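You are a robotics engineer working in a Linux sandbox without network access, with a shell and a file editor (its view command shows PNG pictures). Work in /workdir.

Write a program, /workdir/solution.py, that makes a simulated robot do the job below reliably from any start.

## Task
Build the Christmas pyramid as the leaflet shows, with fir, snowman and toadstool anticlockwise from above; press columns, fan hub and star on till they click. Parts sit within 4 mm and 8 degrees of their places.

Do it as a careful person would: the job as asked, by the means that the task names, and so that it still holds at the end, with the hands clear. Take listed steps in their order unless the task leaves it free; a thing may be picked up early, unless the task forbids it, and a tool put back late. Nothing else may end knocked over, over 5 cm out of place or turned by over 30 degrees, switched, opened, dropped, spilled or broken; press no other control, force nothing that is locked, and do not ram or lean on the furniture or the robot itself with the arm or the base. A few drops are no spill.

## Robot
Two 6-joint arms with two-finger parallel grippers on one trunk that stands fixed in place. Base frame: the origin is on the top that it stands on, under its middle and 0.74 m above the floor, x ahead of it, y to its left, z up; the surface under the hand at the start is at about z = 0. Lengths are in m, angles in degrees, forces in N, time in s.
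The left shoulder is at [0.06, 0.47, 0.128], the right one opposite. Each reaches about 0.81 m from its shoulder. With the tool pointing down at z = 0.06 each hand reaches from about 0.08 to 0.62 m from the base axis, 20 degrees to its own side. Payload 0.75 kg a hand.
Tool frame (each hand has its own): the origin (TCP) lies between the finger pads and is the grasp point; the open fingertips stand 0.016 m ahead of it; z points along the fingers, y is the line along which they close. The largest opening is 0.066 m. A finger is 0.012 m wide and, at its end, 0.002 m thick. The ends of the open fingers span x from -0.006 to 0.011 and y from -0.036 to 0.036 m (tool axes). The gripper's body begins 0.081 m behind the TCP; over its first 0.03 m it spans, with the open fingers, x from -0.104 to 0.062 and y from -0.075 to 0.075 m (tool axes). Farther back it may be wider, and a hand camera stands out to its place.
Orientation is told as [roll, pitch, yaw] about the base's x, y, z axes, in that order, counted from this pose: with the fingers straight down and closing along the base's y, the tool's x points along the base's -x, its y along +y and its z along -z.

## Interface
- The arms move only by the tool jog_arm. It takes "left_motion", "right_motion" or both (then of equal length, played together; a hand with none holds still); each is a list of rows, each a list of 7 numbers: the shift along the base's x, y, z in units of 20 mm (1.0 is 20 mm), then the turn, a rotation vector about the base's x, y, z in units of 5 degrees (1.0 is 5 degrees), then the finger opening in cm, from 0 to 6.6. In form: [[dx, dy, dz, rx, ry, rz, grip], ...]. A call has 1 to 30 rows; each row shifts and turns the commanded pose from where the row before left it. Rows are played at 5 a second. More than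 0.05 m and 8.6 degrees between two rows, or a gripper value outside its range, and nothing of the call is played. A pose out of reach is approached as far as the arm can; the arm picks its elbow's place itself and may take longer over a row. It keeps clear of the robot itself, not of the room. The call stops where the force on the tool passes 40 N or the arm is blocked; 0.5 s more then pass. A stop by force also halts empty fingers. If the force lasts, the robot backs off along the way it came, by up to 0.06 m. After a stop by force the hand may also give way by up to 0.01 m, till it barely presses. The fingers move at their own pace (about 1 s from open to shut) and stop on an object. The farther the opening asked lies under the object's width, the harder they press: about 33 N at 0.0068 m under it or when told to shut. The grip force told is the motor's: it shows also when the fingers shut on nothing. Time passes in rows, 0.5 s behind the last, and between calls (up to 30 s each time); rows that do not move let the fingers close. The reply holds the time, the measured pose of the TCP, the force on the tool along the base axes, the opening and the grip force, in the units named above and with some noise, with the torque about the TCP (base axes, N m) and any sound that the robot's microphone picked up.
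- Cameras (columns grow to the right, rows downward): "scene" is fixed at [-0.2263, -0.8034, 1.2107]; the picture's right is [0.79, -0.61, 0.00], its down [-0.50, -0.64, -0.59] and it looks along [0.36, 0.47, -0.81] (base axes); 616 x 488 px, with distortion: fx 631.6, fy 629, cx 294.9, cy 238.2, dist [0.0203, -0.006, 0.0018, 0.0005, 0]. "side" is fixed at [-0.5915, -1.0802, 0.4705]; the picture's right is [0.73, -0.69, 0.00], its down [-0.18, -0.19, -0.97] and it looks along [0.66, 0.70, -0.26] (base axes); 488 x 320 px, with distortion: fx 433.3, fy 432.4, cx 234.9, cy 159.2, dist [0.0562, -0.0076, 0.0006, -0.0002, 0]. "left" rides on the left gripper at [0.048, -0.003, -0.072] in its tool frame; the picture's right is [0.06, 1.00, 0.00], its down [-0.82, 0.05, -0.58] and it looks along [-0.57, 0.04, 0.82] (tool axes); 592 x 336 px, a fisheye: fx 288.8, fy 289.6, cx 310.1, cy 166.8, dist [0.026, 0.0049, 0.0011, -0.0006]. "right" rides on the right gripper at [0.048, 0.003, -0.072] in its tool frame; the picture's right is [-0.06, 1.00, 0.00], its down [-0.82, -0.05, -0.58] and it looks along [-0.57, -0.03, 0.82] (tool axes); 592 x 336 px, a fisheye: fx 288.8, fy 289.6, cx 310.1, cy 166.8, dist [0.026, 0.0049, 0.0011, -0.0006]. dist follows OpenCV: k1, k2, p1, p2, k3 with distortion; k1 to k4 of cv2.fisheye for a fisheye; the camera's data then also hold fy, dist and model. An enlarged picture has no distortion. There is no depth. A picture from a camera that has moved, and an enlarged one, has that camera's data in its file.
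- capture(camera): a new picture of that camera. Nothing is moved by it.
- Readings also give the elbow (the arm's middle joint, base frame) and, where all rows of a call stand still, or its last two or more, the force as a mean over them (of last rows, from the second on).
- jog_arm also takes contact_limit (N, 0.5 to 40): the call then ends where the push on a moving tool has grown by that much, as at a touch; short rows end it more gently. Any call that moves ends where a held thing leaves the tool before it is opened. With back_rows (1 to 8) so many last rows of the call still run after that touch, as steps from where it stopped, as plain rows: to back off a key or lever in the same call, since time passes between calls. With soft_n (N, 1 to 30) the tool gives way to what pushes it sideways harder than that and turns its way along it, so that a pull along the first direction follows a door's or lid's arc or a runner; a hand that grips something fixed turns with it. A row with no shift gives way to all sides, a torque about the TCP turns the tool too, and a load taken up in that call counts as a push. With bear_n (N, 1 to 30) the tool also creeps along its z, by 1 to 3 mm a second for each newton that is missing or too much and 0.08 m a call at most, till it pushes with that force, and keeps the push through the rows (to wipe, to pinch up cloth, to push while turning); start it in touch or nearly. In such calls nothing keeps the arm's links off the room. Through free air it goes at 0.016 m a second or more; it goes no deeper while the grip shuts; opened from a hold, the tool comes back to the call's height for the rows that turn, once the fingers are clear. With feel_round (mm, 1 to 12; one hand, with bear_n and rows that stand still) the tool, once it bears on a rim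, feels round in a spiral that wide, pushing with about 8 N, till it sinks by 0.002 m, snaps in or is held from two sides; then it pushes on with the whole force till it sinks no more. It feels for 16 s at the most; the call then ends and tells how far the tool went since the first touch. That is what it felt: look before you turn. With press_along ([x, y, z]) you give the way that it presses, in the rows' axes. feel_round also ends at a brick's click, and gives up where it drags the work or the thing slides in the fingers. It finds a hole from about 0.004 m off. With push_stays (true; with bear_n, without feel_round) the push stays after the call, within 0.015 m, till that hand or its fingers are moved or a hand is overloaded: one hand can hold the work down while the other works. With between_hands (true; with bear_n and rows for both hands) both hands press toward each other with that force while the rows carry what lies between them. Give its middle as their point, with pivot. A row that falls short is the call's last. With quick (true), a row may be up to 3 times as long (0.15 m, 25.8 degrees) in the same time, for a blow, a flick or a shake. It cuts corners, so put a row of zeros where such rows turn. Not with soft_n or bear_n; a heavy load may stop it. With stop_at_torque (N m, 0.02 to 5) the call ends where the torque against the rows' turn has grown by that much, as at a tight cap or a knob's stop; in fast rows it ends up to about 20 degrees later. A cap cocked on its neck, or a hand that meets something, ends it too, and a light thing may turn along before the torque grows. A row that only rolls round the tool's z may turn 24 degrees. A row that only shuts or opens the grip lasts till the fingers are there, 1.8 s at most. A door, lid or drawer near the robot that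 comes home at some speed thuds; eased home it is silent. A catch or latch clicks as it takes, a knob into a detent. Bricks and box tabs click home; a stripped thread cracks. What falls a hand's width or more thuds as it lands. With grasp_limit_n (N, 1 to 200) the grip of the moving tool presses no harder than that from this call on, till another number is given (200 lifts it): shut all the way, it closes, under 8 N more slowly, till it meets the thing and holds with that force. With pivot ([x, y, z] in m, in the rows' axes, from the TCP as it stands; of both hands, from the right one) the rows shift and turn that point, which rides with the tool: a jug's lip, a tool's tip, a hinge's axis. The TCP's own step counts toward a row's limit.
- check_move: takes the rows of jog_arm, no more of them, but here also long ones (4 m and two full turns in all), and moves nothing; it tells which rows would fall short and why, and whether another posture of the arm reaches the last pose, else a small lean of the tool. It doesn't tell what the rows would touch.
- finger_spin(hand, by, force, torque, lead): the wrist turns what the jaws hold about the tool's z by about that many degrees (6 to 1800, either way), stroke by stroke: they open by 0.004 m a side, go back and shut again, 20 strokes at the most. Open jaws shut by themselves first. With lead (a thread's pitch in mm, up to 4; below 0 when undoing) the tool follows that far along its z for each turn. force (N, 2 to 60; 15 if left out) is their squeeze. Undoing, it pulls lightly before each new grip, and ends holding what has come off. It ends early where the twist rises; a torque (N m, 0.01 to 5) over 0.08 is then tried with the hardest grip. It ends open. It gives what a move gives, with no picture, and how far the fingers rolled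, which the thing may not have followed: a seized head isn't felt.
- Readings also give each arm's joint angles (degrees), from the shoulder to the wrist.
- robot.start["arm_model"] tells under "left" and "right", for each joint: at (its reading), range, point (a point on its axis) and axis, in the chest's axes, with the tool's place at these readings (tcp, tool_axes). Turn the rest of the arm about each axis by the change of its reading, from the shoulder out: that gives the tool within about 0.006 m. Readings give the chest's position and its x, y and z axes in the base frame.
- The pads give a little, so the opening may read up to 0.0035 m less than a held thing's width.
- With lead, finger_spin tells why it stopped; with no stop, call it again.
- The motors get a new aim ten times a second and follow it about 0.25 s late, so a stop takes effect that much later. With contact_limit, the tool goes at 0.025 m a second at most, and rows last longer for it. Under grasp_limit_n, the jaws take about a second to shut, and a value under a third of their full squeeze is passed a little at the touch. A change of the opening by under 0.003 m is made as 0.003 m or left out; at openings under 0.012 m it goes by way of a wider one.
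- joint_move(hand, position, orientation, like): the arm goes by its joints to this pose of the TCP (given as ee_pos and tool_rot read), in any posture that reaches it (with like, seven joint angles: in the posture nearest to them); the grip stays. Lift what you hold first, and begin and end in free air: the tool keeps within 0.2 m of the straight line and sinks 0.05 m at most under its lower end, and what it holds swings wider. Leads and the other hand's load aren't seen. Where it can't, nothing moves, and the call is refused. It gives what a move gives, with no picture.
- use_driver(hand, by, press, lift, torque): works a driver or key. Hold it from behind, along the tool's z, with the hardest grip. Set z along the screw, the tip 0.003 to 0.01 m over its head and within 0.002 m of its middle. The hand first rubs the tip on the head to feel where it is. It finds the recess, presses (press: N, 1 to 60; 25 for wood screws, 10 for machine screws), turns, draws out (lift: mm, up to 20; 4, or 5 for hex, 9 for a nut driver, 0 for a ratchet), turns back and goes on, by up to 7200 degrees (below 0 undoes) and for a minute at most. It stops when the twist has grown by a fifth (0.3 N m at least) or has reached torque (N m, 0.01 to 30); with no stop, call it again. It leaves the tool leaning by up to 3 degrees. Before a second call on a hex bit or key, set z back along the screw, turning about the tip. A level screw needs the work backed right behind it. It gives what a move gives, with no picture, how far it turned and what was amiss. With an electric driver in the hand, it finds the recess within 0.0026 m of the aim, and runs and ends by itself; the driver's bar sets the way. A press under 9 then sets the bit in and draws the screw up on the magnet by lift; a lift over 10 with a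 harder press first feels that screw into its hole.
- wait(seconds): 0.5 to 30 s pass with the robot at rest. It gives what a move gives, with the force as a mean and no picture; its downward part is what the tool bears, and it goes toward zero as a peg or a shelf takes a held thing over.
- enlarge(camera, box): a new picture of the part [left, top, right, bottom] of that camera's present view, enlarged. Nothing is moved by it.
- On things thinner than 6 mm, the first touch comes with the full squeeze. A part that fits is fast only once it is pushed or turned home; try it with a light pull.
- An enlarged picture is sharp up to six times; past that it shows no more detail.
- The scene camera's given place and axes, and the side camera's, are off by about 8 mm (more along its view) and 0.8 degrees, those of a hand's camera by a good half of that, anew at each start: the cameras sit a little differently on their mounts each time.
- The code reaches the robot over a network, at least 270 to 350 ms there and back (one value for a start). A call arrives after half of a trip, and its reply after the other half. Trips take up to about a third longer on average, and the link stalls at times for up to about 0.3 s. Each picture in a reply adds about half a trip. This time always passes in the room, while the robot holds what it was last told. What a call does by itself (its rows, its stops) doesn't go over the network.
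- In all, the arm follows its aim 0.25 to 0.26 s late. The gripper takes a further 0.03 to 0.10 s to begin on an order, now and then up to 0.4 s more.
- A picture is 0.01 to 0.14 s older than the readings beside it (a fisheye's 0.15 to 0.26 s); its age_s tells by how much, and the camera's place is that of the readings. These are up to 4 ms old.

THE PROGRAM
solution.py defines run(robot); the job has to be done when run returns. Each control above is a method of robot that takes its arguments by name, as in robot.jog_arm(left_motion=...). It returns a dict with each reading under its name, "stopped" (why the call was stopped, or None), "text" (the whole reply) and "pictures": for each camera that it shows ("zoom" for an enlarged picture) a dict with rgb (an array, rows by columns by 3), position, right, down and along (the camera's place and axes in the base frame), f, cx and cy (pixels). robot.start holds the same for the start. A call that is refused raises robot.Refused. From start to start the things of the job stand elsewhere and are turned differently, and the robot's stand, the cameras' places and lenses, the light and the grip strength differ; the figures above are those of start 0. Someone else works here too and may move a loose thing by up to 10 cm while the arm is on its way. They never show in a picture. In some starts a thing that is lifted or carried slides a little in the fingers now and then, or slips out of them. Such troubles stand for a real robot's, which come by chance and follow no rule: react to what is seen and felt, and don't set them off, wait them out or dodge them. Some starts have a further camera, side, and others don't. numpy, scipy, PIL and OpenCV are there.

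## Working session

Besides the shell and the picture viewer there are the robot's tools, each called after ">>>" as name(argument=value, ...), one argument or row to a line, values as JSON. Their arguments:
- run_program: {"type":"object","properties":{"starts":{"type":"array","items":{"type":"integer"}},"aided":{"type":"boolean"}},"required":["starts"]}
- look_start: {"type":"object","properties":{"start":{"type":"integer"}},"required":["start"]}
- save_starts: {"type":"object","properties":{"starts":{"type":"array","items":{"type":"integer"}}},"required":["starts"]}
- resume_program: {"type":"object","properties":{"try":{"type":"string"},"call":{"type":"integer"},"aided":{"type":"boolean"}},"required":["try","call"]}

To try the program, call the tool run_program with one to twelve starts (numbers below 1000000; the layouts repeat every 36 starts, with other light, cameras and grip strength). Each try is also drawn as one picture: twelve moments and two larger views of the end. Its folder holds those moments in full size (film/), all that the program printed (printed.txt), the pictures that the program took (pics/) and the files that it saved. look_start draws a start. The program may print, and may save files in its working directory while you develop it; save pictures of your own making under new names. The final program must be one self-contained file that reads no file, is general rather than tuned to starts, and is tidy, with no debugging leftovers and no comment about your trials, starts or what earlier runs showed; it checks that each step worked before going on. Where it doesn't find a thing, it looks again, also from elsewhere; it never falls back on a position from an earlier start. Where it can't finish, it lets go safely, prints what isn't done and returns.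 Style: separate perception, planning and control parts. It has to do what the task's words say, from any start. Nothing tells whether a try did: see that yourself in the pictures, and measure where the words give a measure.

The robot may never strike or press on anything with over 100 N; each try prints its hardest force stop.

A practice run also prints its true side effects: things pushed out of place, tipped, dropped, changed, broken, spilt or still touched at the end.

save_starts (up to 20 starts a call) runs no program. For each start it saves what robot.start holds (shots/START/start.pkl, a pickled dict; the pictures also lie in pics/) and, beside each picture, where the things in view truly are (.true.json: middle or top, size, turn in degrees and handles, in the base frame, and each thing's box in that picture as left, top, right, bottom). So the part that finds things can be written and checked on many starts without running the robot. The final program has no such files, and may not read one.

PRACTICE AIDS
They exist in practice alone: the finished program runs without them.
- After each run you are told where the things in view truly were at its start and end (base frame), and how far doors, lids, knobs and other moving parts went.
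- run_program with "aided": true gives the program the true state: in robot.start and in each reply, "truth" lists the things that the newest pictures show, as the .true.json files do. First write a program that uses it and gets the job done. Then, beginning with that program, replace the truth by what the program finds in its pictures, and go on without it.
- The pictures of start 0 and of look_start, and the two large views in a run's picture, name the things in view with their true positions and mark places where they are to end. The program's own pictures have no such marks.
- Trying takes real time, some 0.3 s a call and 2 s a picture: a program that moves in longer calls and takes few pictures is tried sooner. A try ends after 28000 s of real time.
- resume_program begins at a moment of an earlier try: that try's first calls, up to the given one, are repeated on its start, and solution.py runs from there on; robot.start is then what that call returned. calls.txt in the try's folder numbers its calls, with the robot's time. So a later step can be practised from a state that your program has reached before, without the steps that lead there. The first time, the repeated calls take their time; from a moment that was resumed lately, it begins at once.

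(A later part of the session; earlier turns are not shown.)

```bash
cd /workdir && cat src/70_arm.py src/75_bench.py
```

```text
# ----------------------------------------------------------------------------
# Control: one arm
# ----------------------------------------------------------------------------

class Setback(Exception):
    """A step did not go as planned; the job takes stock and tries again."""


def tool_pose(position, angles):
    return frame(Rotation.from_euler("xyz", angles, degrees=True).as_matrix() @ TOOL_DOWN, position)


def tool_values(pose):
    """Position and angles of a pose, as finely as the robot keeps them."""
    angles = Rotation.from_matrix(pose[:3, :3] @ TOOL_DOWN).as_euler("xyz", degrees=True)
    return np.round(pose[:3, 3], 4).tolist(), np.round(angles, 1).tolist()


class Arm:
    """An arm with its camera, moved with allowance for its sag, its friction and its calibration."""

    def __init__(self, robot, side):
        self.robot, self.side, self.reply = robot, side, robot.start
        self.chain = Chain(robot.start["arm_model"][side], np.array(robot.start["chest position"]))
        self.lens = Lens(robot.start["pictures"][side])
        self.calibration = Calibration(self.chain, inverse(self.read_pose) @ told_pose(robot.start["pictures"][side]))
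        self.opening, self.load, self.clicked = WIDEST, None, False
        self.command, self.in_charge = self.read_pose, False
        self.tint = np.zeros(3)
        self.shunned = []

    def reading(self, name):
        return self.reply[f"{self.side}_{name}"]

    @property
    def read_pose(self):
        return tool_pose(self.reading("ee_pos"), self.reading("tool_rot"))

    @property
    def joints(self):
        return self.chain.solve(self.read_pose) + self.calibration.offsets

    @property
    def tool(self):
        return self.chain.forward(self.joints)

    @property
    def gap(self):
        return self.reading("finger_gap")

    @property
    def hand(self):
        return Hand(max(self.gap, self.opening), self.load)

    def aim(self, joints, sense=0.0, push=0.0):
        """The pose to ask for so that the joints slide to these angles in this sense, or stay there."""
        sag, play = self.chain.give(joints, push)
        return self.chain.forward(joints - self.calibration.offsets - sag + sense * play)

    def call(self, control, **arguments):
        """Use one of the robot's controls, and note any click that is heard."""
        try:
            reply = getattr(self.robot, control)(**arguments)
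        except self.robot.Refused as refusal:
            raise Setback(f"{control} was refused: {refusal}") from refusal
        self.clicked |= any(sound in reply["text"] for sound in ("snap", "click"))
        return reply

    def take_over(self):
        """Give the robot a command that is known exactly, where the arm stands."""
        position, angles = tool_values(self.aim(self.joints))
        self.reply = self.call("joint_move", hand=self.side, position=position, orientation=angles,
                               like=self.reading("joint angles"))
        self.command, self.in_charge = tool_pose(position, angles), True

    def play(self, aims):
        """Send these poses as rows; a call that is cut short is a setback."""
        rows, ends, last = [], [], self.command
        for aim in aims:
            start, twist = last, twist_between(last, aim)
            parts = 1 + int(max(norm(twist[:3]) / 0.049, norm(twist[3:]) / DEG / 8.3))
            for part in range(1, parts + 1):
                ends.append(tool_pose(*tool_values(nudged(start, twist * part / parts))))
                step, last = twist_between(last, ends[-1]), ends[-1]
                rows.append(np.r_[step[:3] / 0.02, step[3:] / DEG / 5, self.opening * 100].tolist())
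        for first in range(0, len(rows), 30):
            self.reply = self.call("jog_arm", **{self.side + "_motion": rows[first:first + 30]})
            self.command = ends[first:first + 30][-1]
            if self.reply["stopped"] or "out of reach" in self.reply["text"]:
                self.command, self.in_charge = self.read_pose, False
                raise Setback(f"the {self.side} arm was stopped: {self.reply['stopped'] or 'out of reach'}")

    def aims_along(self, waypoints, pace, space=None):
        """Aims that lead the joints through the waypoints at a pace (m a row), slower where it is tight."""
        path = [waypoints[0]]
        for start, end in zip(waypoints, waypoints[1:]):
            path += list(np.linspace(start, end, 2 + int(2 * travel(start, end)))[1:])
        tools = [self.chain.forward(joints) for joints in path]
        twists = np.array([twist_between(a, b) for a, b in zip(tools, tools[1:])])
        lengths = np.maximum(np.linalg.norm(twists[:, :3], axis=1), 0.3 * np.linalg.norm(twists[:, 3:], axis=1))
        hand = self.hand
        room = np.array([space.clearance(hand, joints) if space else 1.0 for joints in path])
        paces = np.minimum(pace, 0.006 + 0.8 * np.maximum(np.minimum(room[1:], room[:-1]), 0))
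        marks = np.r_[0, np.cumsum(lengths / paces + 1e-9)]
        speeds = np.ones(int(marks[-1]) + 3)
        speeds[[0, 1, -2, -1]] = 0.35, 0.75, 0.6, 0.2
        times = np.r_[0, np.cumsum(speeds)] / speeds.sum() * marks[-1]
        path = np.stack([np.interp(times, marks, column) for column in np.transpose(path)], 1)
        senses = np.clip(np.diff(path, axis=0) / np.diff(times)[:, None] / (3 * pace * DEG), -1, 1)
        return [self.aim(joints, sense) for joints, sense in zip(path, np.vstack([senses[:1], senses]))], path[-1]

    def follow(self, waypoints, pace, space=None):
        """Go through the waypoints and come to rest with the joints unstrained."""
        aims, end = self.aims_along(waypoints, pace, space)
        self.play(aims + [aims[-1], self.aim(end)])

    def move(self, space, goal):
        """Go to a posture by a way that keeps clear; False if there is none."""
        way = space.route(self.hand, self.joints, goal)
        if way is not None:
            self.follow(way, 0.034 if self.load else 0.044, space)
        return way is not None

    def set_fingers(self, opening):
        self.opening = opening
        self.play([self.command])

    def glide(self, goal, pace):
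        """Take the tool straight to a pose."""
        way = self.chain.line(self.tool, goal)
        if np.isnan(way).any():
            raise Setback(f"the {self.side} arm is too short")
        self.follow(way, pace)

    def land(self, way, point, tolerance, tries, pace):
        """Run along a way till a point of the tool ends close enough to its aim; returns the miss."""
        bias, goal = np.zeros(6), self.chain.forward(way[-1])
        for attempt in range(tries):
            back, _ = self.aims_along([self.joints, way[0] - bias], 2 * pace)
            aims, end = self.aims_along(way - bias, pace)
            self.play(back + aims + [aims[-1], self.aim(end)])
            miss = apply(self.tool, point) - apply(goal, point)
            trace(f"land {miss * 1e3} j{(self.joints - way[-1]) / DEG}", 2)  # dev
            if norm(miss / tolerance) < 1 + 0.15 * attempt:
                break
            bias += (self.joints - way[-1]) / (1.2 + 0.6 * attempt)
        return miss

    def bear(self, push):
        """Press straight down with about this force (N) for a moment, then ease off."""
        joints = self.joints
        sense = np.clip((self.chain.solve(raised(self.tool, -MM)) - joints) / (0.05 * DEG), -1, 1)
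        self.play([self.aim(joints, sense, push * share) for share in (0.3, 0.6, 0.85, 1, 1)])

    def ease(self):
        self.play([self.aim(self.joints)])

    def shoot(self, point, size=1.0):
        """An enlarged picture of what lies within this size round a point."""
        local = apply(inverse(self.tool @ self.calibration.mount), point)
        half = np.clip(size / 2 / norm(local) * self.lens.focal[0], 40, self.lens.size[1] / 2 - 1)
        middle = np.clip(self.lens.project(local)[0], half, self.lens.size - half)
        box = [int(edge) for edge in (*(middle - half), *(middle + half))]
        picture = self.call("enlarge", camera=self.side, box=box)["pictures"]["zoom"]
        view = View(picture, np.eye(4), self.tint)
        view.side, view.gap = self.side, self.gap
        view.read_joints = self.chain.solve(told_pose(picture) @ inverse(self.calibration.told_mount))
        return self.locate(view)

    def locate(self, view):
        """Give one of this arm's views the pose that the present calibration implies."""
        view.pose = self.calibration.camera(view.read_joints)
        view.tool = view.pose @ inverse(self.calibration.mount)
        view.riders = finger_bodies(view.tool, view.gap)
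        return view


# ----------------------------------------------------------------------------
# Control: both arms at the table, and looking with them
# ----------------------------------------------------------------------------

UNSURVEYED_FLOOR, DOUBTFUL_FLOOR = 0.28, 0.125
SURVEY_SLANT = 27 * DEG


class Bench:
    """The two arms, of which one works at a time, and what is known to stand on the table."""

    def __init__(self, robot):
        self.arms = [Arm(robot, side) for side in ("left", "right")]
        self.stand = stand_balls([arm.chain for arm in self.arms])
        self.things, self.floor, self.working = [], UNSURVEYED_FLOOR, None

    @property
    def base(self):
        return self.things[0]

    @property
    def rotor(self):
        return next((part for part in self.base.fitted if part.kind is TURNTABLE), None)

    def loose(self, kind):
        return [thing for thing in self.things if thing.kind is kind and thing not in self.base.family]

    def other(self, arm):
        return self.arms[arm is self.arms[0]]

    def parked(self, arm):
        return arm.chain.solve(frame(rot(EY * -10 * DEG) @ TOOL_DOWN, arm.chain.shoulder + [0.25, 0, 0.18]))

    def space(self, arm, without=(), focus=()):
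        other = self.other(arm)
        fixed = np.vstack([self.stand, arm_balls(other.chain, other.joints if arm is self.working or not self.working
                                                 else self.parked(other))])
        return Space(arm.chain, [thing for thing in self.things if thing not in without], fixed, self.floor, focus)

    def park(self, arm):
        if not arm.move(self.space(arm), self.parked(arm)):
            raise Setback(f"the {arm.side} arm finds no way back")

    def take_turn(self, arm):
        """Get the other arm out of this one's way."""
        if self.working not in (arm, None):
            self.park(self.working)
        self.working = arm

    def view(self, arm, target, size, distances, dislike, raised=12 * DEG, subject=None):
        """Take a picture of the target from the least disliked place that is free and shows it."""
        self.take_turn(arm)
        space, hand, mount = self.space(arm), arm.hand if arm.load else Hand(WIDEST), arm.calibration.mount
        postures, sights = viewpoints(arm.chain, mount, target, distances, raised)
        points = apply(subject.pose, subject.kind.coarse[::5]) if subject else target[None]
        costs = travel(arm.joints, postures) + dislike(postures, sights)
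        choices = []
        for index in np.argsort(costs):
            if len(choices) >= 12 and costs[index] > min(choices)[0] or len(choices) >= 60:
                break
            if space.clearance(hand, postures[index]) > 0.022:
                eye = (arm.chain.forward(postures[index]) @ mount)[:3, 3]
                choices.append((costs[index] + 60 * (1 - share_in_sight(space, eye, points, [subject])), index))
        for _, index in sorted(choices)[:6]:
            if arm.move(space, postures[index]):
                if not arm.load and arm.opening < WIDEST:
                    arm.set_fingers(WIDEST)
                view = arm.shoot(target, size)
                view.riders += [(arm.load.kind.meshes, view.tool @ arm.load.pose)] if arm.load else []
                return view
        return None

    def look_at(self, thing, earlier=()):
        """A slanting picture of a thing, from another side than the earlier ones."""
        def dislike(_, sights):
            cost = 50 * np.abs(np.arccos(-unit(sights)[:, 2]) - 48 * DEG)
            for view in earlier:
                cost += 80 * np.maximum(unit(sights) @ unit(thing.middle - view.eye) - 0.6, 0)
            return cost

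        for arm in (self.working, self.other(self.working)):
            view = self.view(arm, thing.middle, 0.26, (0.2, 0.24, 0.29), dislike, subject=thing)
            if view is not None:
                return view
        raise Setback(f"there is no view of the {thing.kind.name}")

    def correct(self, holder, pose):
        """Shift the pyramid, and turn it or its rotor, so that one of its members comes to this pose."""
        turning = self.base if holder is self.base else self.rotor
        turning.move_to(turning.pose @ upright((0, 0, 0), heading(inverse(holder.pose) @ pose)))
        self.base.move_to(shifted(self.base.pose, (pose - holder.pose)[:3, 3]))

    def confirm(self, holder, view, *bodies):
        """Correct the pyramid's pose by a picture, most finely at one holder; False if it is not there."""
        def scenery(left_out):
            others = [thing for thing in self.things if thing not in left_out]
            return bodies_near(others, BASE, self.base.pose) + list(bodies)

        base = self.base
        self.correct(base, shifted(base.pose, -EZ * base.pose[2, 3]))
        if holder is not base:
            self.correct(holder, spin_to_match(view, holder, scenery(holder.family)))
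        fit = fit_body([view], base.assembly, base.pose, spread(3 * MM, 0.05, 1, 0.7 * MM), scenery(base.family), 6 * MM)
        trace(f"whole q{fit.quality:.2f} n{fit.count} {fit.count and twist_between(base.pose, fit.pose) / TW}", 1)  # dev
        if fit.quality < 0.38:
            trace("whole failed", 0, view, BASE, base.pose)  # dev
            return fit.count < 40
        self.correct(base, fit.pose)
        prior = spread(1 * MM, 0.05, 1 if holder is base else 3, 0.5 * MM)
        fit = fit_body([view], holder.kind.meshes, holder.pose, prior, scenery([holder]))
        trace(f"confirm {holder.kind.name} q{fit.quality:.2f} n{fit.count} {fit.count and twist_between(holder.pose, fit.pose) / TW}", 1, view, holder.kind, fit.pose if fit.count else holder.pose)  # dev
        if fit.quality > 0.4 and fit.count > 30:
            self.correct(holder, fit.pose)
        return True

    def survey(self, arm, slant):
        """Wide pictures from above of this arm's half of the table."""
        def dislike(_, sights):
            return 60 * np.abs(np.arccos(-unit(sights)[:, 2]) - slant) + 80 * np.linalg.norm(sights, axis=1)

        side = np.sign(arm.chain.shoulder[1])
        spots = [(0.2, 0.5), (0.5, 0.48), (0.5, 0.26), (0.42, 0.05), (0.14, 0.08), (0.14, 0.3), (0.32, 0.3)]
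        views = [self.view(arm, np.array([x, side * y, 0]), 1.0, (0.39, 0.43, 0.48), dislike, 10 * DEG) for x, y in spots]
        return [view for view in views if view]

    def survey_anew(self, slant):
        """Survey the whole table from well above it, and find the base again."""
        self.floor = DOUBTFUL_FLOOR
        views = [view for arm in (self.working, self.other(self.working)) for view in self.survey(arm, slant)]
        keepviews(views)  # dev
        base = self.base
        fit = settle(views, BASE, base.pose, base.family[1:])
        found = [] if fit.quality > 0.65 else find(views, BASE, self.things[1:2], within=on_bench)
        best = max(found + [fit], key=lambda each: each.quality)
        trace(f"base anew q{fit.quality:.2f} {best.quality:.2f} {best.quality and twist_between(base.pose, best.pose) / TW}", 0)  # dev
        if best.quality > 0.4:
            turn = wrap(heading(best.pose) - heading(base.pose), 120 * DEG)
            base.move_to(upright(best.pose[:3, 3], heading(base.pose) + turn))
        return views

    def list_loose(self, views, known=()):
        """Find all that is not fitted, held or known otherwise; True if nothing of the kit is missing."""
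        def missing():
            there = self.things + [arm.load for arm in self.arms if arm.load]
            return {kind: count - sum(thing.kind is kind for thing in there) for kind, count in KIT.items()}

        former = [thing for thing in self.things[2:] if thing not in self.base.family + list(known)]
        self.things = self.things[:2] + self.base.family[1:] + list(known)
        self.things += find_loose(views, missing(), self.things, former)
        self.floor = 0.0
        trace(f"stock {[(t.kind.name, round(float(t.quality), 2)) for t in self.things[2:] if t not in self.base.family]} missing {[k.name for k, n in missing().items() if n > 0]}", 0)  # dev
        return max(missing().values()) <= 0

    def calibrate(self, arm, count, distances):
        """Look at the base from telling postures, and correct the arm by what they show."""
        calibration = arm.calibration

        def dullness(postures, sights):
            gains = np.array([calibration.gain(joints - calibration.offsets) for joints in postures])
            return 14 * (gains.max() - gains) + 200 * np.maximum(0.62 + unit(sights)[:, 2], 0)

        misses = np.full(1, np.inf)
        for _ in range(count + 4):
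            if len(calibration.sightings) >= count and misses.max() < 4:
                return
            guess = calibration.target
            view = self.view(arm, guess[:3, 3] + EZ * 0.02, 0.25 + 0.1 / (1 + len(calibration.sightings)), distances,
                             dullness, 10 * DEG)
            if view is None:
                break
            doubt = np.sqrt(np.trace(calibration.doubt(view.read_joints)[:3, :3]))
            start, _ = slide_to_match(view, BASE.meshes, guess, min(0.06, 4 * MM + 3 * doubt))
            fit = fit_body([view], BASE.meshes, start, spread(0.03, 8), reach=min(12 * MM, 3 * MM + doubt))
            fit = fit_body([view], BASE.meshes, fit.pose, spread(0.03, 8)) if fit.count else fit
            if fit.quality > 0.5:
                misses = calibration.add(view.read_joints, view.pose, fit)
        if len(calibration.sightings) < count or misses.max() > 8:
            raise Setback(f"the {arm.side} arm could not be calibrated")

    def get_ready(self):
        """Survey the table, calibrate both arms on the base, and return the survey's views."""
        self.things, self.floor = [], UNSURVEYED_FLOOR
        for arm in self.arms:
            arm.calibration = Calibration(arm.chain, arm.calibration.told_mount)
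            arm.take_over()
            self.park(arm)
        views = []
        for arm in self.arms:
            own = self.survey(arm, SURVEY_SLANT)
            arm.tint = table_tint([view.rgb for view in own])
            for view in own:
                view.set_tint(arm.tint)
            views += own
        bases = [base for view in views for base in find([view], BASE, [], within=on_bench, prior=spread(0.03, 5, 20))]
        if not bases:
            raise Setback("the base was not found")
        base = max(bases, key=lambda base: base.quality + sum(
            other.quality for other in bases if abs(wrap(heading(other.pose) - heading(base.pose), 120 * DEG)) < 12 * DEG))
        for arm in self.arms[::-1]:
            arm.calibration.restart(base.pose)
            self.calibrate(arm, 3, (0.36, 0.42))
        self.align(views)
        self.things, self.floor = [find_leaflet(views)], 0.15
        for arm in self.arms:
            self.calibrate(arm, 8, (0.24, 0.28, 0.32))
        self.align(views)
        self.things, self.floor = [Thing(BASE, self.arms[1].calibration.target), find_leaflet(views)], 0.0
        keepviews(views)  # dev
        return views

    def align(self, views):
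        reconcile(*(arm.calibration for arm in self.arms))
        for view in views:
            self.arms[view.side == "right"].locate(view)
```

```bash
cd /workdir && cat src/80_handling.py src/90_job.py
```

```text
# ----------------------------------------------------------------------------
# Control: taking a part up, and fitting it
# ----------------------------------------------------------------------------

LIFT = 0.03
HOVER = 2 * MM


def lift_of(kind):
    return LIFT + 0.012 * (kind is YOKE)


def keep_sliding(space, hand, way):
    """The way with its start set aside a little, so that no joint stands still and sticks on it."""
    moves = way[0] - way[-1]
    lacking = np.maximum(0.55 * DEG - np.abs(moves), 0) * np.where(moves < 0, -1, 1)
    choices = [lacking, lacking * [-1, 1, 1, 1, 1, 1]]
    aside = max(choices, key=lambda aside: space.clearance(hand, way[0] + aside))
    return way + np.linspace(1, 0, len(way))[:, None] * aside


def spun_to_suit(goal, kind, pose):
    """The goal pose of a part, turned as its symmetry allows to come near another pose."""
    turn = heading(inverse(goal) @ pose)
    step = 2 * np.pi / (kind.folds or 1e6) if kind in (YOKE, VANE) or goal[2, 2] < 0.9 else 1e-6
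    return goal @ upright((0, 0, 0), np.round(turn / step) * step)


class Handling:
    """One arm bringing one part along a planned leg."""

    def __init__(self, bench, part, leg):
        self.bench, self.part, self.leg, self.arm, self.kind = bench, part, leg, leg.arm, part.kind
        self.in_part = inverse(part.pose) @ leg.pick

    def others(self):
        return [thing for thing in self.bench.things if thing is not self.part]

    def see_part(self, views, guess, prior, reach):
        """Fit the part near a guess; where that fails, slide the guess over the last picture first."""
        scenery = bodies_near(self.others(), self.kind, guess)
        fit = fit_body(views, self.kind.meshes, guess, prior, scenery, reach)
        if fit.quality < 0.65:
            start, _ = slide_to_match(views[-1], self.kind.meshes, guess, 4 * reach, scenery)
            other = fit_body(views, self.kind.meshes, start, prior / 4, scenery, reach)
            fit = other if other.quality > fit.quality + 0.05 else fit
        trace(f"see {self.kind.name} q{fit.quality:.2f} n{fit.count} {fit.count and twist_between(guess, fit.pose) / TW}", 1, views[-1], self.kind, fit.pose if fit.count else guess, scenery)  # dev
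        if fit.quality < 0.42:
            raise Setback(f"the {self.kind.name} is not where it was")
        return fit.pose

    def go_to(self, tool):
        joints = self.arm.chain.solve(tool)
        if self.arm.chain.leeway(joints) < 0 or not self.arm.move(self.bench.space(self.arm), joints):
            raise Setback(f"the {self.arm.side} arm finds no way with the {self.kind.name}")

    def straddle(self):
        """Look at the part from close by and put the open fingers round it."""
        arm, part, grip = self.arm, self.part, self.leg.grip
        self.bench.take_turn(arm)
        arm.opening = grip.wide
        self.go_to(backed(self.leg.pick))
        spot = apply(self.leg.pick, grip.pad)
        views = [arm.shoot(spot)]
        tilt = 0.3 if part.pose[2, 2] > 0.999 else 3
        part.move_to(self.see_part(views, part.pose, spread(4 * MM, tilt, 6, 1.2 * MM), 5 * MM))
        space = self.bench.space(arm, [part], [spot])
        for _ in range(2):
            tool = part.pose @ self.in_part
            way = arm.chain.line(backed(tool), tool)
            if norm(tool[:3, 3] - self.leg.pick[:3, 3]) > 0.015 or arm.chain.leeway(way).min() < 0:
                raise Setback(f"the {self.kind.name} has been moved")
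            arm.land(keep_sliding(space, grip.hand, way), grip.pad, np.array([2.2, 2.2, 1.6]) * MM, 3, 0.009)
            views = views[:1] + [arm.shoot(spot)]
            part.move_to(self.see_part(views, part.pose, spread(3 * MM, tilt, 4), 3 * MM))
            miss = apply(inverse(arm.tool) @ part.pose @ self.in_part, grip.pad) - grip.pad
            trace(f"pad miss {miss * 1e3}", 1)  # dev
            if norm(miss) < 3.5 * MM:
                return miss
        raise Setback(f"the fingers do not get round the {self.kind.name}")

    def take(self):
        arm, part = self.arm, self.part
        miss = self.straddle()
        held = shifted(inverse(arm.tool) @ part.pose, -EY * miss[1])
        arm.set_fingers(0.0)
        self.check_hold()
        self.bench.things.remove(part)
        arm.load = Thing(self.kind, held)
        arm.glide(raised(arm.tool, lift_of(self.kind)), 0.008)
        self.check_hold()

    @property
    def holding(self):
        return -(8 if self.leg.grip.rough else 5) * MM < self.arm.gap - self.leg.grip.width < 3 * MM

    def check_hold(self):
        trace(f"gap {self.arm.gap * 1e3:.1f} of {self.leg.grip.width * 1e3:.1f} force {self.arm.reading('finger_force')}", 2)  # dev
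        if not self.holding:
            raise Setback(f"the {self.kind.name} is not between the fingers")

    def break_off(self):
        """After a setback, lift a part that is still held, or else open the fingers."""
        arm = self.arm
        arm.shunned += [tool for tool in (self.leg.pick, self.leg.place) if tool is not None]
        arm.play([arm.command] * 3)
        if arm.load and arm.gap > 4 * MM:
            way = arm.chain.line(arm.tool, raised(arm.tool, lift_of(self.kind)))
            arm.follow(way[:max(2, np.logical_and.accumulate(arm.chain.leeway(way) > 0).sum())], 0.008)
        else:
            arm.load = None
            arm.set_fingers(min(WIDEST, max(self.leg.grip.wide, arm.gap + 6 * MM)))

    def see_in_hand(self, point):
        """Take a picture, and from it learn how the part sits between the fingers."""
        view = self.arm.shoot(point)
        guess = view.tool @ self.arm.load.pose
        prior = spread_about(guess, backed(view.tool, -0.009), np.array([1.2, 0.6, 1.2]) * MM, (2, 4, 3))
        self.arm.load.pose = inverse(view.tool) @ self.see_part([view], guess, prior, 4 * MM)
        return view

    def tool_for(self, goal):
        held = self.arm.load.pose
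        return spun_to_suit(goal, self.kind, self.leg.place @ held) @ inverse(held)

    def let_go(self):
        arm = self.arm
        arm.ease()
        self.part.pose = arm.tool @ arm.load.pose
        self.bench.things.append(self.part)
        arm.load = None
        arm.set_fingers(self.leg.grip.wide)
        arm.glide(backed(arm.tool), 0.012)

    def put_down(self, goal):
        """Stand or lay the part on the table."""
        self.go_to(raised(self.leg.place, LIFT))
        self.check_hold()
        with suppress(Setback):
            self.see_in_hand(goal[:3, 3])
        tool = self.leg.place if self.leg.grip.rough else self.tool_for(goal)
        if self.bench.space(self.arm).clearance(Hand(self.leg.grip.wide), self.arm.chain.solve(tool)) < 0:
            tool = self.leg.place
        lowest = apply(tool @ self.arm.load.pose, self.kind.verts)[:, 2].min()
        self.arm.glide(raised(tool, -lowest - 2 * MM), 0.005)
        self.let_go()
        self.part.pose = shifted(spun_to_suit(goal, self.kind, self.part.pose),
                                 (self.part.pose - goal)[:3, 3] * [1, 1, 0])

    def swing(self, rotor, angle):
        """Turn the fan by one of its vanes, held loosely between the fingers."""
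        arm, grip = self.arm, self.leg.grip
        self.straddle()
        arm.set_fingers(grip.width + 4 * MM)
        turns = turns_about_z(np.linspace(0, angle + np.sign(angle) * 3 * DEG, 10))
        way = arm.chain.solve(rotor.pose @ turns @ inverse(rotor.pose) @ arm.tool)
        arm.follow(way[np.logical_and.accumulate(arm.chain.leeway(way) > 0)], 0.014)
        turn = heading(inverse(self.part.pose) @ arm.tool @ inverse(self.in_part)) - np.sign(angle) * 3 * DEG
        rotor.move_to(rotor.pose @ upright((0, 0, 0), turn))
        arm.set_fingers(grip.wide)
        arm.glide(backed(arm.tool), 0.012)

    def height_over(self, goal):
        return (self.arm.tool @ self.arm.load.pose)[2, 3] - goal[2, 3]

    def fit(self, seat):
        """Set the part on or into its seat, and press it home if it clicks."""
        arm, grip = self.arm, self.leg.grip
        self.go_to(raised(self.leg.place, seat.rise))
        arm.clicked = False
        for attempt in range(5):
            self.check_hold()
            view = self.see_in_hand(seat.pose[:3, 3])
            if not self.bench.confirm(seat.holder.part, view, (self.kind.meshes, view.tool @ arm.load.pose)):
                raise Setback("the pyramid is not where it was")
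            aside = polar(1.3 * MM, attempt * 120 * DEG) if attempt > 1 else np.zeros(3)
            tool = shifted(self.tool_for(seat.pose), aside)
            hover = raised(tool, seat.depth + HOVER)
            way = arm.chain.line(raised(hover, 0.013), hover)
            space, home = self.bench.space(arm, focus=[tool[:3, 3]]), arm.chain.solve(tool)
            if arm.chain.leeway(np.vstack([way, home])).min() < 0 or space.clearance(Hand(grip.width), home) < -1 * MM:
                raise Setback(f"the {self.kind.name} sits badly in the fingers")
            tip = apply(arm.load.pose, EZ * self.kind.verts[:, 2].min())
            arm.land(keep_sliding(space, Hand(grip.width), way), tip, np.array([0.8, 0.8, 2.0]) * MM, 5, 0.004)
            if self.sink(seat, tool):
                break
            arm.glide(raised(tool, seat.rise), 0.008)
        else:
            raise Setback(f"the {self.kind.name} does not go into its place")
        if seat.clicks:
            self.press(seat)
            seat.fast = arm.clicked
        seat.spin_to(arm.tool @ arm.load.pose)
        self.let_go()

    def sink(self, seat, tool):
        """Lower the part in short steps for as long as it follows; True if it got well in."""
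        for left in np.r_[np.arange(seat.depth - 4.5 * MM, 2 * MM, -6 * MM), -1 * MM]:
            self.arm.glide(raised(tool, left), 0.003)
            height = self.height_over(seat.pose)
            trace(f"sink to {left * 1e3:.1f}: at {height * 1e3:.1f} off {((self.arm.tool @ self.arm.load.pose) - seat.pose)[:2, 3] * 1e3} F{self.arm.reading('ft_force')} {sounds(self.arm)}", 1)  # dev
            if height > left + 3 * MM:
                self.arm.bear(5)
                height = self.height_over(seat.pose)
                trace(f" bear: at {height * 1e3:.1f} F{self.arm.reading('ft_force')} {sounds(self.arm)}", 1)  # dev
                if height > left + 3 * MM:
                    return height < seat.snug
        return True

    def press(self, seat):
        """Push harder and harder till the part clicks."""
        for push in (12, 18, 23, 28, 33, 37):
            if self.arm.clicked or self.height_over(seat.pose) < -8 * MM:
                return
            try:
                self.arm.bear(push)
            except Setback:
                return
            trace(f" press {push}: at {self.height_over(seat.pose) * 1e3:.1f} off {((self.arm.tool @ self.arm.load.pose) - seat.pose)[:2, 3] * 1e3} F{self.arm.reading('ft_force')} {sounds(self.arm)}", 1)  # dev

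# ----------------------------------------------------------------------------
# The job
# ----------------------------------------------------------------------------

class Seat:
    """A place for a part on a holder: how deep the two engage, and how deep a part goes unpressed."""

    def __init__(self, kind, holder, place, depth, clicks=False, yaw=0.0):
        self.kind, self.holder, self.offset = kind, holder, upright(np.array(place) * MM, yaw)
        self.depth, self.clicks, self.fast, self.part = depth * MM, clicks, False, None
        self.snug = self.depth - 4 * MM if clicks else 3 * MM
        self.rise = self.depth + 0.022

    @property
    def pose(self):
        return self.holder.part.pose @ self.offset

    def spin_to(self, pose):
        """Take on the turn of a part at this pose, as far as the seat leaves that free."""
        self.offset = spun_to_suit(self.offset, self.kind, inverse(self.holder.part.pose) @ pose)

    def occupant(self, views, things):
        """The part that these views show at the seat, or None."""
        others = [thing for thing in things if thing is not self.part]
        fit = settle(views, self.kind, self.pose, others, spread(0.7 * MM, 4, 6, 5 * MM), 5 * MM)
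        trace(f"occupant {self.kind.name} q{fit.quality:.2f} n{fit.count} {fit.count and twist_between(self.pose, fit.pose) / TW}", 0, views[-1], self.kind, fit.pose if fit.count else self.pose)  # dev
        return Thing(self.kind, fit.pose, fit.quality) if fit.quality > 0.45 else None

    def holds_home(self, part):
        off = twist_between(self.pose, part.pose)
        return self.fast if self.clicks else norm(off[:3]) < 2.8 * MM and norm(off[3:5]) < 5.5 * DEG


def leaflet_steps(base):
    """The seats of each step of the leaflet, from the turntable to the star."""
    ground = Seat(BASE, None, (0, 0, 0), 0)
    ground.part = base
    turntable = Seat(TURNTABLE, ground, (0, 0, 28.1), 17)
    hub = Seat(HUB, turntable, (0, 0, 120), 15, clicks=True)
    return [[turntable],
            [Seat(kind, turntable, at, 10) for kind, at in zip((FIR, SNOWMAN, TOADSTOOL), thirds(34, 7.2))],
            [Seat(COLUMN, ground, at, 12.5, clicks=True) for at in thirds(68.5, 24.3)],
            [Seat(TAPER, ground, at, 15.7) for at in thirds(83.41, 24.3, 60 * DEG)],
            [Seat(YOKE, ground, (0, 0, 129.1), 34)],
            [hub],
            [Seat(VANE, hub, polar(19.3, k * 60 * DEG, 21), 16, yaw=k * 60 * DEG) for k in range(6)],
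            [Seat(STAR, hub, (0, 0, 21), 9.8, clicks=True)]]


Goal = namedtuple("Goal", "seat pose turn")


class Job:
    """Works through the leaflet, and takes stock after every setback."""

    MOST_MOVES, MOST_SETBACKS = 90, 16

    def __init__(self, robot):
        self.bench = Bench(robot)
        self.steps, self.handling = None, None

    @property
    def step(self):
        """The first step of the leaflet that is not complete."""
        return next((step for step in self.steps if any(seat.part is None for seat in step)), [])

    def goals(self, seat):
        """The poses in which a part may be set on a seat."""
        pose = seat.pose
        if seat.kind in (TURNTABLE, HUB):
            towards = self.bench.arms[seat.kind is TURNTABLE].chain.shoulder - pose[:3, 3]
            return [upright(pose[:3, 3], np.arctan2(towards[1], towards[0]))]
        return list(pose @ turns_about_z(np.arange(12) * 15 * DEG if seat.kind is STAR else [0]))

    def holds(self, kind, poses, rise, without=(), close=True):
        """For each arm, the ways to hold a part at these poses."""
        focus = [apply(pose, GRIPS[kind][0].point) for pose in poses] if close else ()
        return [Holds(arm, kind, poses, [self.bench.space(arm, without, focus)] * len(poses), rise)
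                for arm in self.bench.arms]

    def endings(self, seats, without):
        """The goals on these seats, also with the fan turned first, and each arm's ways to reach them."""
        kind, rotor = seats[0].kind, self.bench.rotor
        can_turn = kind is VANE and seats[0].holder.part.fitted and not without
        goals, spaces = [], []
        for turn in np.array([0, 20, -20, 40, -40, 60, -60]) * DEG if can_turn else [0]:
            if turn:
                rotor.move_to(rotor.pose @ upright((0, 0, 0), turn))
            more = [Goal(seat, pose, turn) for seat in seats for pose in self.goals(seat)]
            focus = [apply(goal.pose, GRIPS[kind][0].point) for goal in more]
            goals += more
            spaces += [[self.bench.space(arm, without, focus) for arm in self.bench.arms]] * len(more)
            if turn:
                rotor.move_to(rotor.pose @ upright((0, 0, 0), -turn))
        ends = [Holds(arm, kind, [goal.pose for goal in goals], own, seats[0].rise).bar_rough()
                for arm, own in zip(self.bench.arms, zip(*spaces))]
        for end in ends:
            end.costs += np.array([2.5 + abs(goal.turn) if goal.turn else 0 for goal in goals])[:, None, None]
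        return goals, ends

    def plan(self, seats):
        """The best next leg, with its part and its goal: a seat, or a stop on the table."""
        kind, bench = seats[0].kind, self.bench
        astray = [part for part in bench.loose(kind) if norm((part.middle - bench.base.middle)[:2]) < 0.1][:1]
        goals, ends = self.endings(seats, astray)
        starts = {part: self.holds(kind, [part.pose], lift_of(kind), [part]) for part in astray or bench.loose(kind)}
        plans, stops = [], {}
        for pauses, part in product(range(3), starts):
            if min([plan[0] for plan in plans], default=np.inf) > 10 * pauses or not pauses:
                if pauses == 1:
                    poses = stopping_poses(part, bench.things, bench.stand)
                    stops[part] = poses, self.holds(kind, poses, LIFT, [part], close=False)
                leg = first_leg(starts[part], *[stops[part][1] for _ in range(pauses)], ends)
                if leg:
                    goal = Goal(None, stops[part][0][leg.goal], 0) if pauses else goals[leg.goal]
                    plans.append((leg.cost + 5 * pauses, part, leg, goal))
        if not plans:
            raise Setback(f"no {kind.name} can be brought to its place")
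        return min(plans, key=lambda plan: plan[0])[1:]

    def turn_fan(self, hub, angle):
        rotor = self.bench.rotor
        angles, plans = angle * np.array([1, 0.75, 0.5, 0.3]), []
        for vane in hub.fitted:
            poses = rotor.pose @ turns_about_z(angles) @ inverse(rotor.pose) @ vane.pose
            ends = [end.bar_rough() for end in self.holds(VANE, poses, 0.0, rotor.family)]
            for end in ends:
                end.costs += np.array([0, 4, 8, 12])[:, None, None]
            leg = first_leg(self.holds(VANE, [vane.pose], 0.0, [vane]), ends)
            plans += [(leg, vane)] if leg else []
        if not plans:
            raise Setback("the fan cannot be turned")
        leg, vane = min(plans, key=lambda plan: plan[0].cost)
        trace(f"== turn fan {angle / DEG:.0f} by {angles[leg.goal] / DEG:.0f} {desc(leg)}", 0)  # dev
        self.handling = Handling(self.bench, vane, leg)
        self.handling.swing(rotor, angles[leg.goal])
        self.handling = None
        if not self.bench.confirm(hub, self.bench.look_at(hub)):
            raise Setback("the fan is not as it was left")

    def advance(self):
        """Bring one part to a seat of the present step, or nearer to it."""
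        seats = [seat for seat in self.step if seat.part is None]
        if seats[0].kind is not VANE:
            seats = [max(seats, key=lambda seat: norm(seat.pose[:3, 3] - self.bench.arms[1].chain.shoulder))]
        part, leg, goal = self.plan(seats)
        if goal.turn:
            self.turn_fan(goal.seat.holder.part, goal.turn)
            return
        trace(f"== {part.kind.name} {desc(leg)} {'' if goal.seat else 'stop'} at {part.pose[:3, 3] * 1e3}", 0)  # dev
        self.handling = Handling(self.bench, part, leg)
        self.handling.take()
        if goal.seat is None:
            self.handling.put_down(goal.pose)
            self.handling = None
        else:
            self.handling.fit(goal.seat)
            self.inspect(part, goal.seat)

    def fill(self, seat, part):
        seat.spin_to(part.pose)
        part.pose, seat.part = seat.pose, part
        seat.holder.part.fitted.append(part)
        self.bench.things += [] if part in self.bench.things else [part]

    def clear(self, seat):
        seat.holder.part.fitted.remove(seat.part)
        self.bench.things.remove(seat.part)
        seat.part = None

    def inspect(self, part, seat):
        """Look whether a part that was let go is home in its seat, and where the pyramid now stands."""
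        self.fill(seat, part)
        views = []
        try:
            for _ in range(3):
                views.append(self.bench.look_at(part, views))
                self.bench.confirm(seat.holder.part, views[-1])
                seen = seat.occupant(views, self.bench.things)
                if seen and seat.holds_home(seen):
                    seat.spin_to(seen.pose)
                    part.pose, self.handling = seat.pose, None
                    return
            raise Setback(f"the {part.kind.name} is not seen to be home")
        except Setback:
            if not seat.fast:
                seat.holder.part.fitted.remove(part)
                seat.part = None
            raise

    def review(self, step, views):
        """See anew which seats of a step are filled; returns the parts that sit there but are not home."""
        bench, holder = self.bench, step[0].holder.part
        close = []
        for _ in range(2):
            close.append(bench.look_at(holder, close))
            bench.confirm(holder, close[-1])
        for seat in step:
            if seat.part and not seat.fast:
                self.clear(seat)
        if step[0].kind is FIR:
            def filled(pose):
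                holder.move_to(pose)
                return sum(seat.occupant(close, bench.base.family) is not None for seat in step)

            holder.move_to(max(holder.pose @ turns_about_z(holder.kind.turns), key=filled))
        astray = []
        for seat in [seat for seat in step if seat.part is None]:
            seen = seat.occupant(views + close, bench.base.family)
            if seen and seat.holds_home(seen):
                self.fill(seat, seen)
            elif seen:
                astray.append(seen)
        return astray

    def list_parts(self, views, astray=()):
        """Find the loose parts, looking from more sides while some are missing."""
        for slant in np.array([42, 14]) * DEG:
            if self.bench.list_loose(views, astray):
                return
            views = self.bench.survey_anew(slant) + views
        self.bench.list_loose(views, astray)

    def set_aside(self):
        """Put the part that is still in a hand down on a free spot of the table."""
        handling, bench = self.handling, self.bench
        bench.floor = 0.0
        bench.take_turn(handling.arm)
        handling.part.pose = handling.arm.tool @ handling.arm.load.pose
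        poses = stopping_poses(handling.part, bench.things, bench.stand)
        leg = leg_down(Holds(handling.arm, handling.kind, poses, [bench.space(handling.arm)] * len(poses), LIFT),
                       handling.leg.grip)
        if leg is None:
            raise Setback(f"there is no spot to put the {handling.kind.name} down")
        trace(f"== set aside {handling.kind.name} {desc(leg)}", 0)  # dev
        handling.leg = leg
        handling.put_down(poses[leg.goal])

    def withdraw(self):
        """Break off what a hand was doing, and take it out of the way."""
        arm = self.bench.working
        if self.handling:
            self.handling.break_off()
        if arm:
            self.bench.park(arm)
        for arm in self.bench.arms:
            if not arm.in_charge:
                arm.take_over()

    def prepare(self):
        views = self.bench.get_ready()
        self.steps = leaflet_steps(self.bench.base)
        self.list_parts(views)

    def recover(self):
        self.withdraw()
        views = self.bench.survey_anew(SURVEY_SLANT)
        self.list_parts(views, self.review(self.step, views) if self.step else [])
        if self.handling and self.handling.arm.load:
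            self.set_aside()
        self.handling = None

    def run(self):
        setbacks, troubled = 0, False
        for _ in range(self.MOST_MOVES):
            try:
                checkpoint(self, troubled)  # dev
                if self.steps is None:
                    self.prepare()
                elif troubled:
                    self.recover()
                elif self.step:
                    self.advance()
                else:
                    break
                troubled = False
            except Setback as setback:
                trace(f"!! {setback} | {self.bench.working and self.bench.working.reply['text'][:260]!r}", -1)  # dev
                setbacks, troubled = setbacks + 1, True
                if setbacks > self.MOST_SETBACKS:
                    break
        self.finish()

    def finish(self):
        """Leave the hands empty and clear, and tell what is not done."""
        for last_step in ([self.set_aside] if self.handling and self.handling.arm.load else []) + [self.withdraw]:
            try:
                last_step()
            except Setback as setback:
                print(f"While stopping: {setback}.")
        undone = [seat.kind.name for step in self.steps or [] for seat in step if seat.part is None]
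        if self.steps is None or undone:
            print("Not fitted:", ", ".join(undone) or "any part")
        else:
            print("The pyramid is built.")
```

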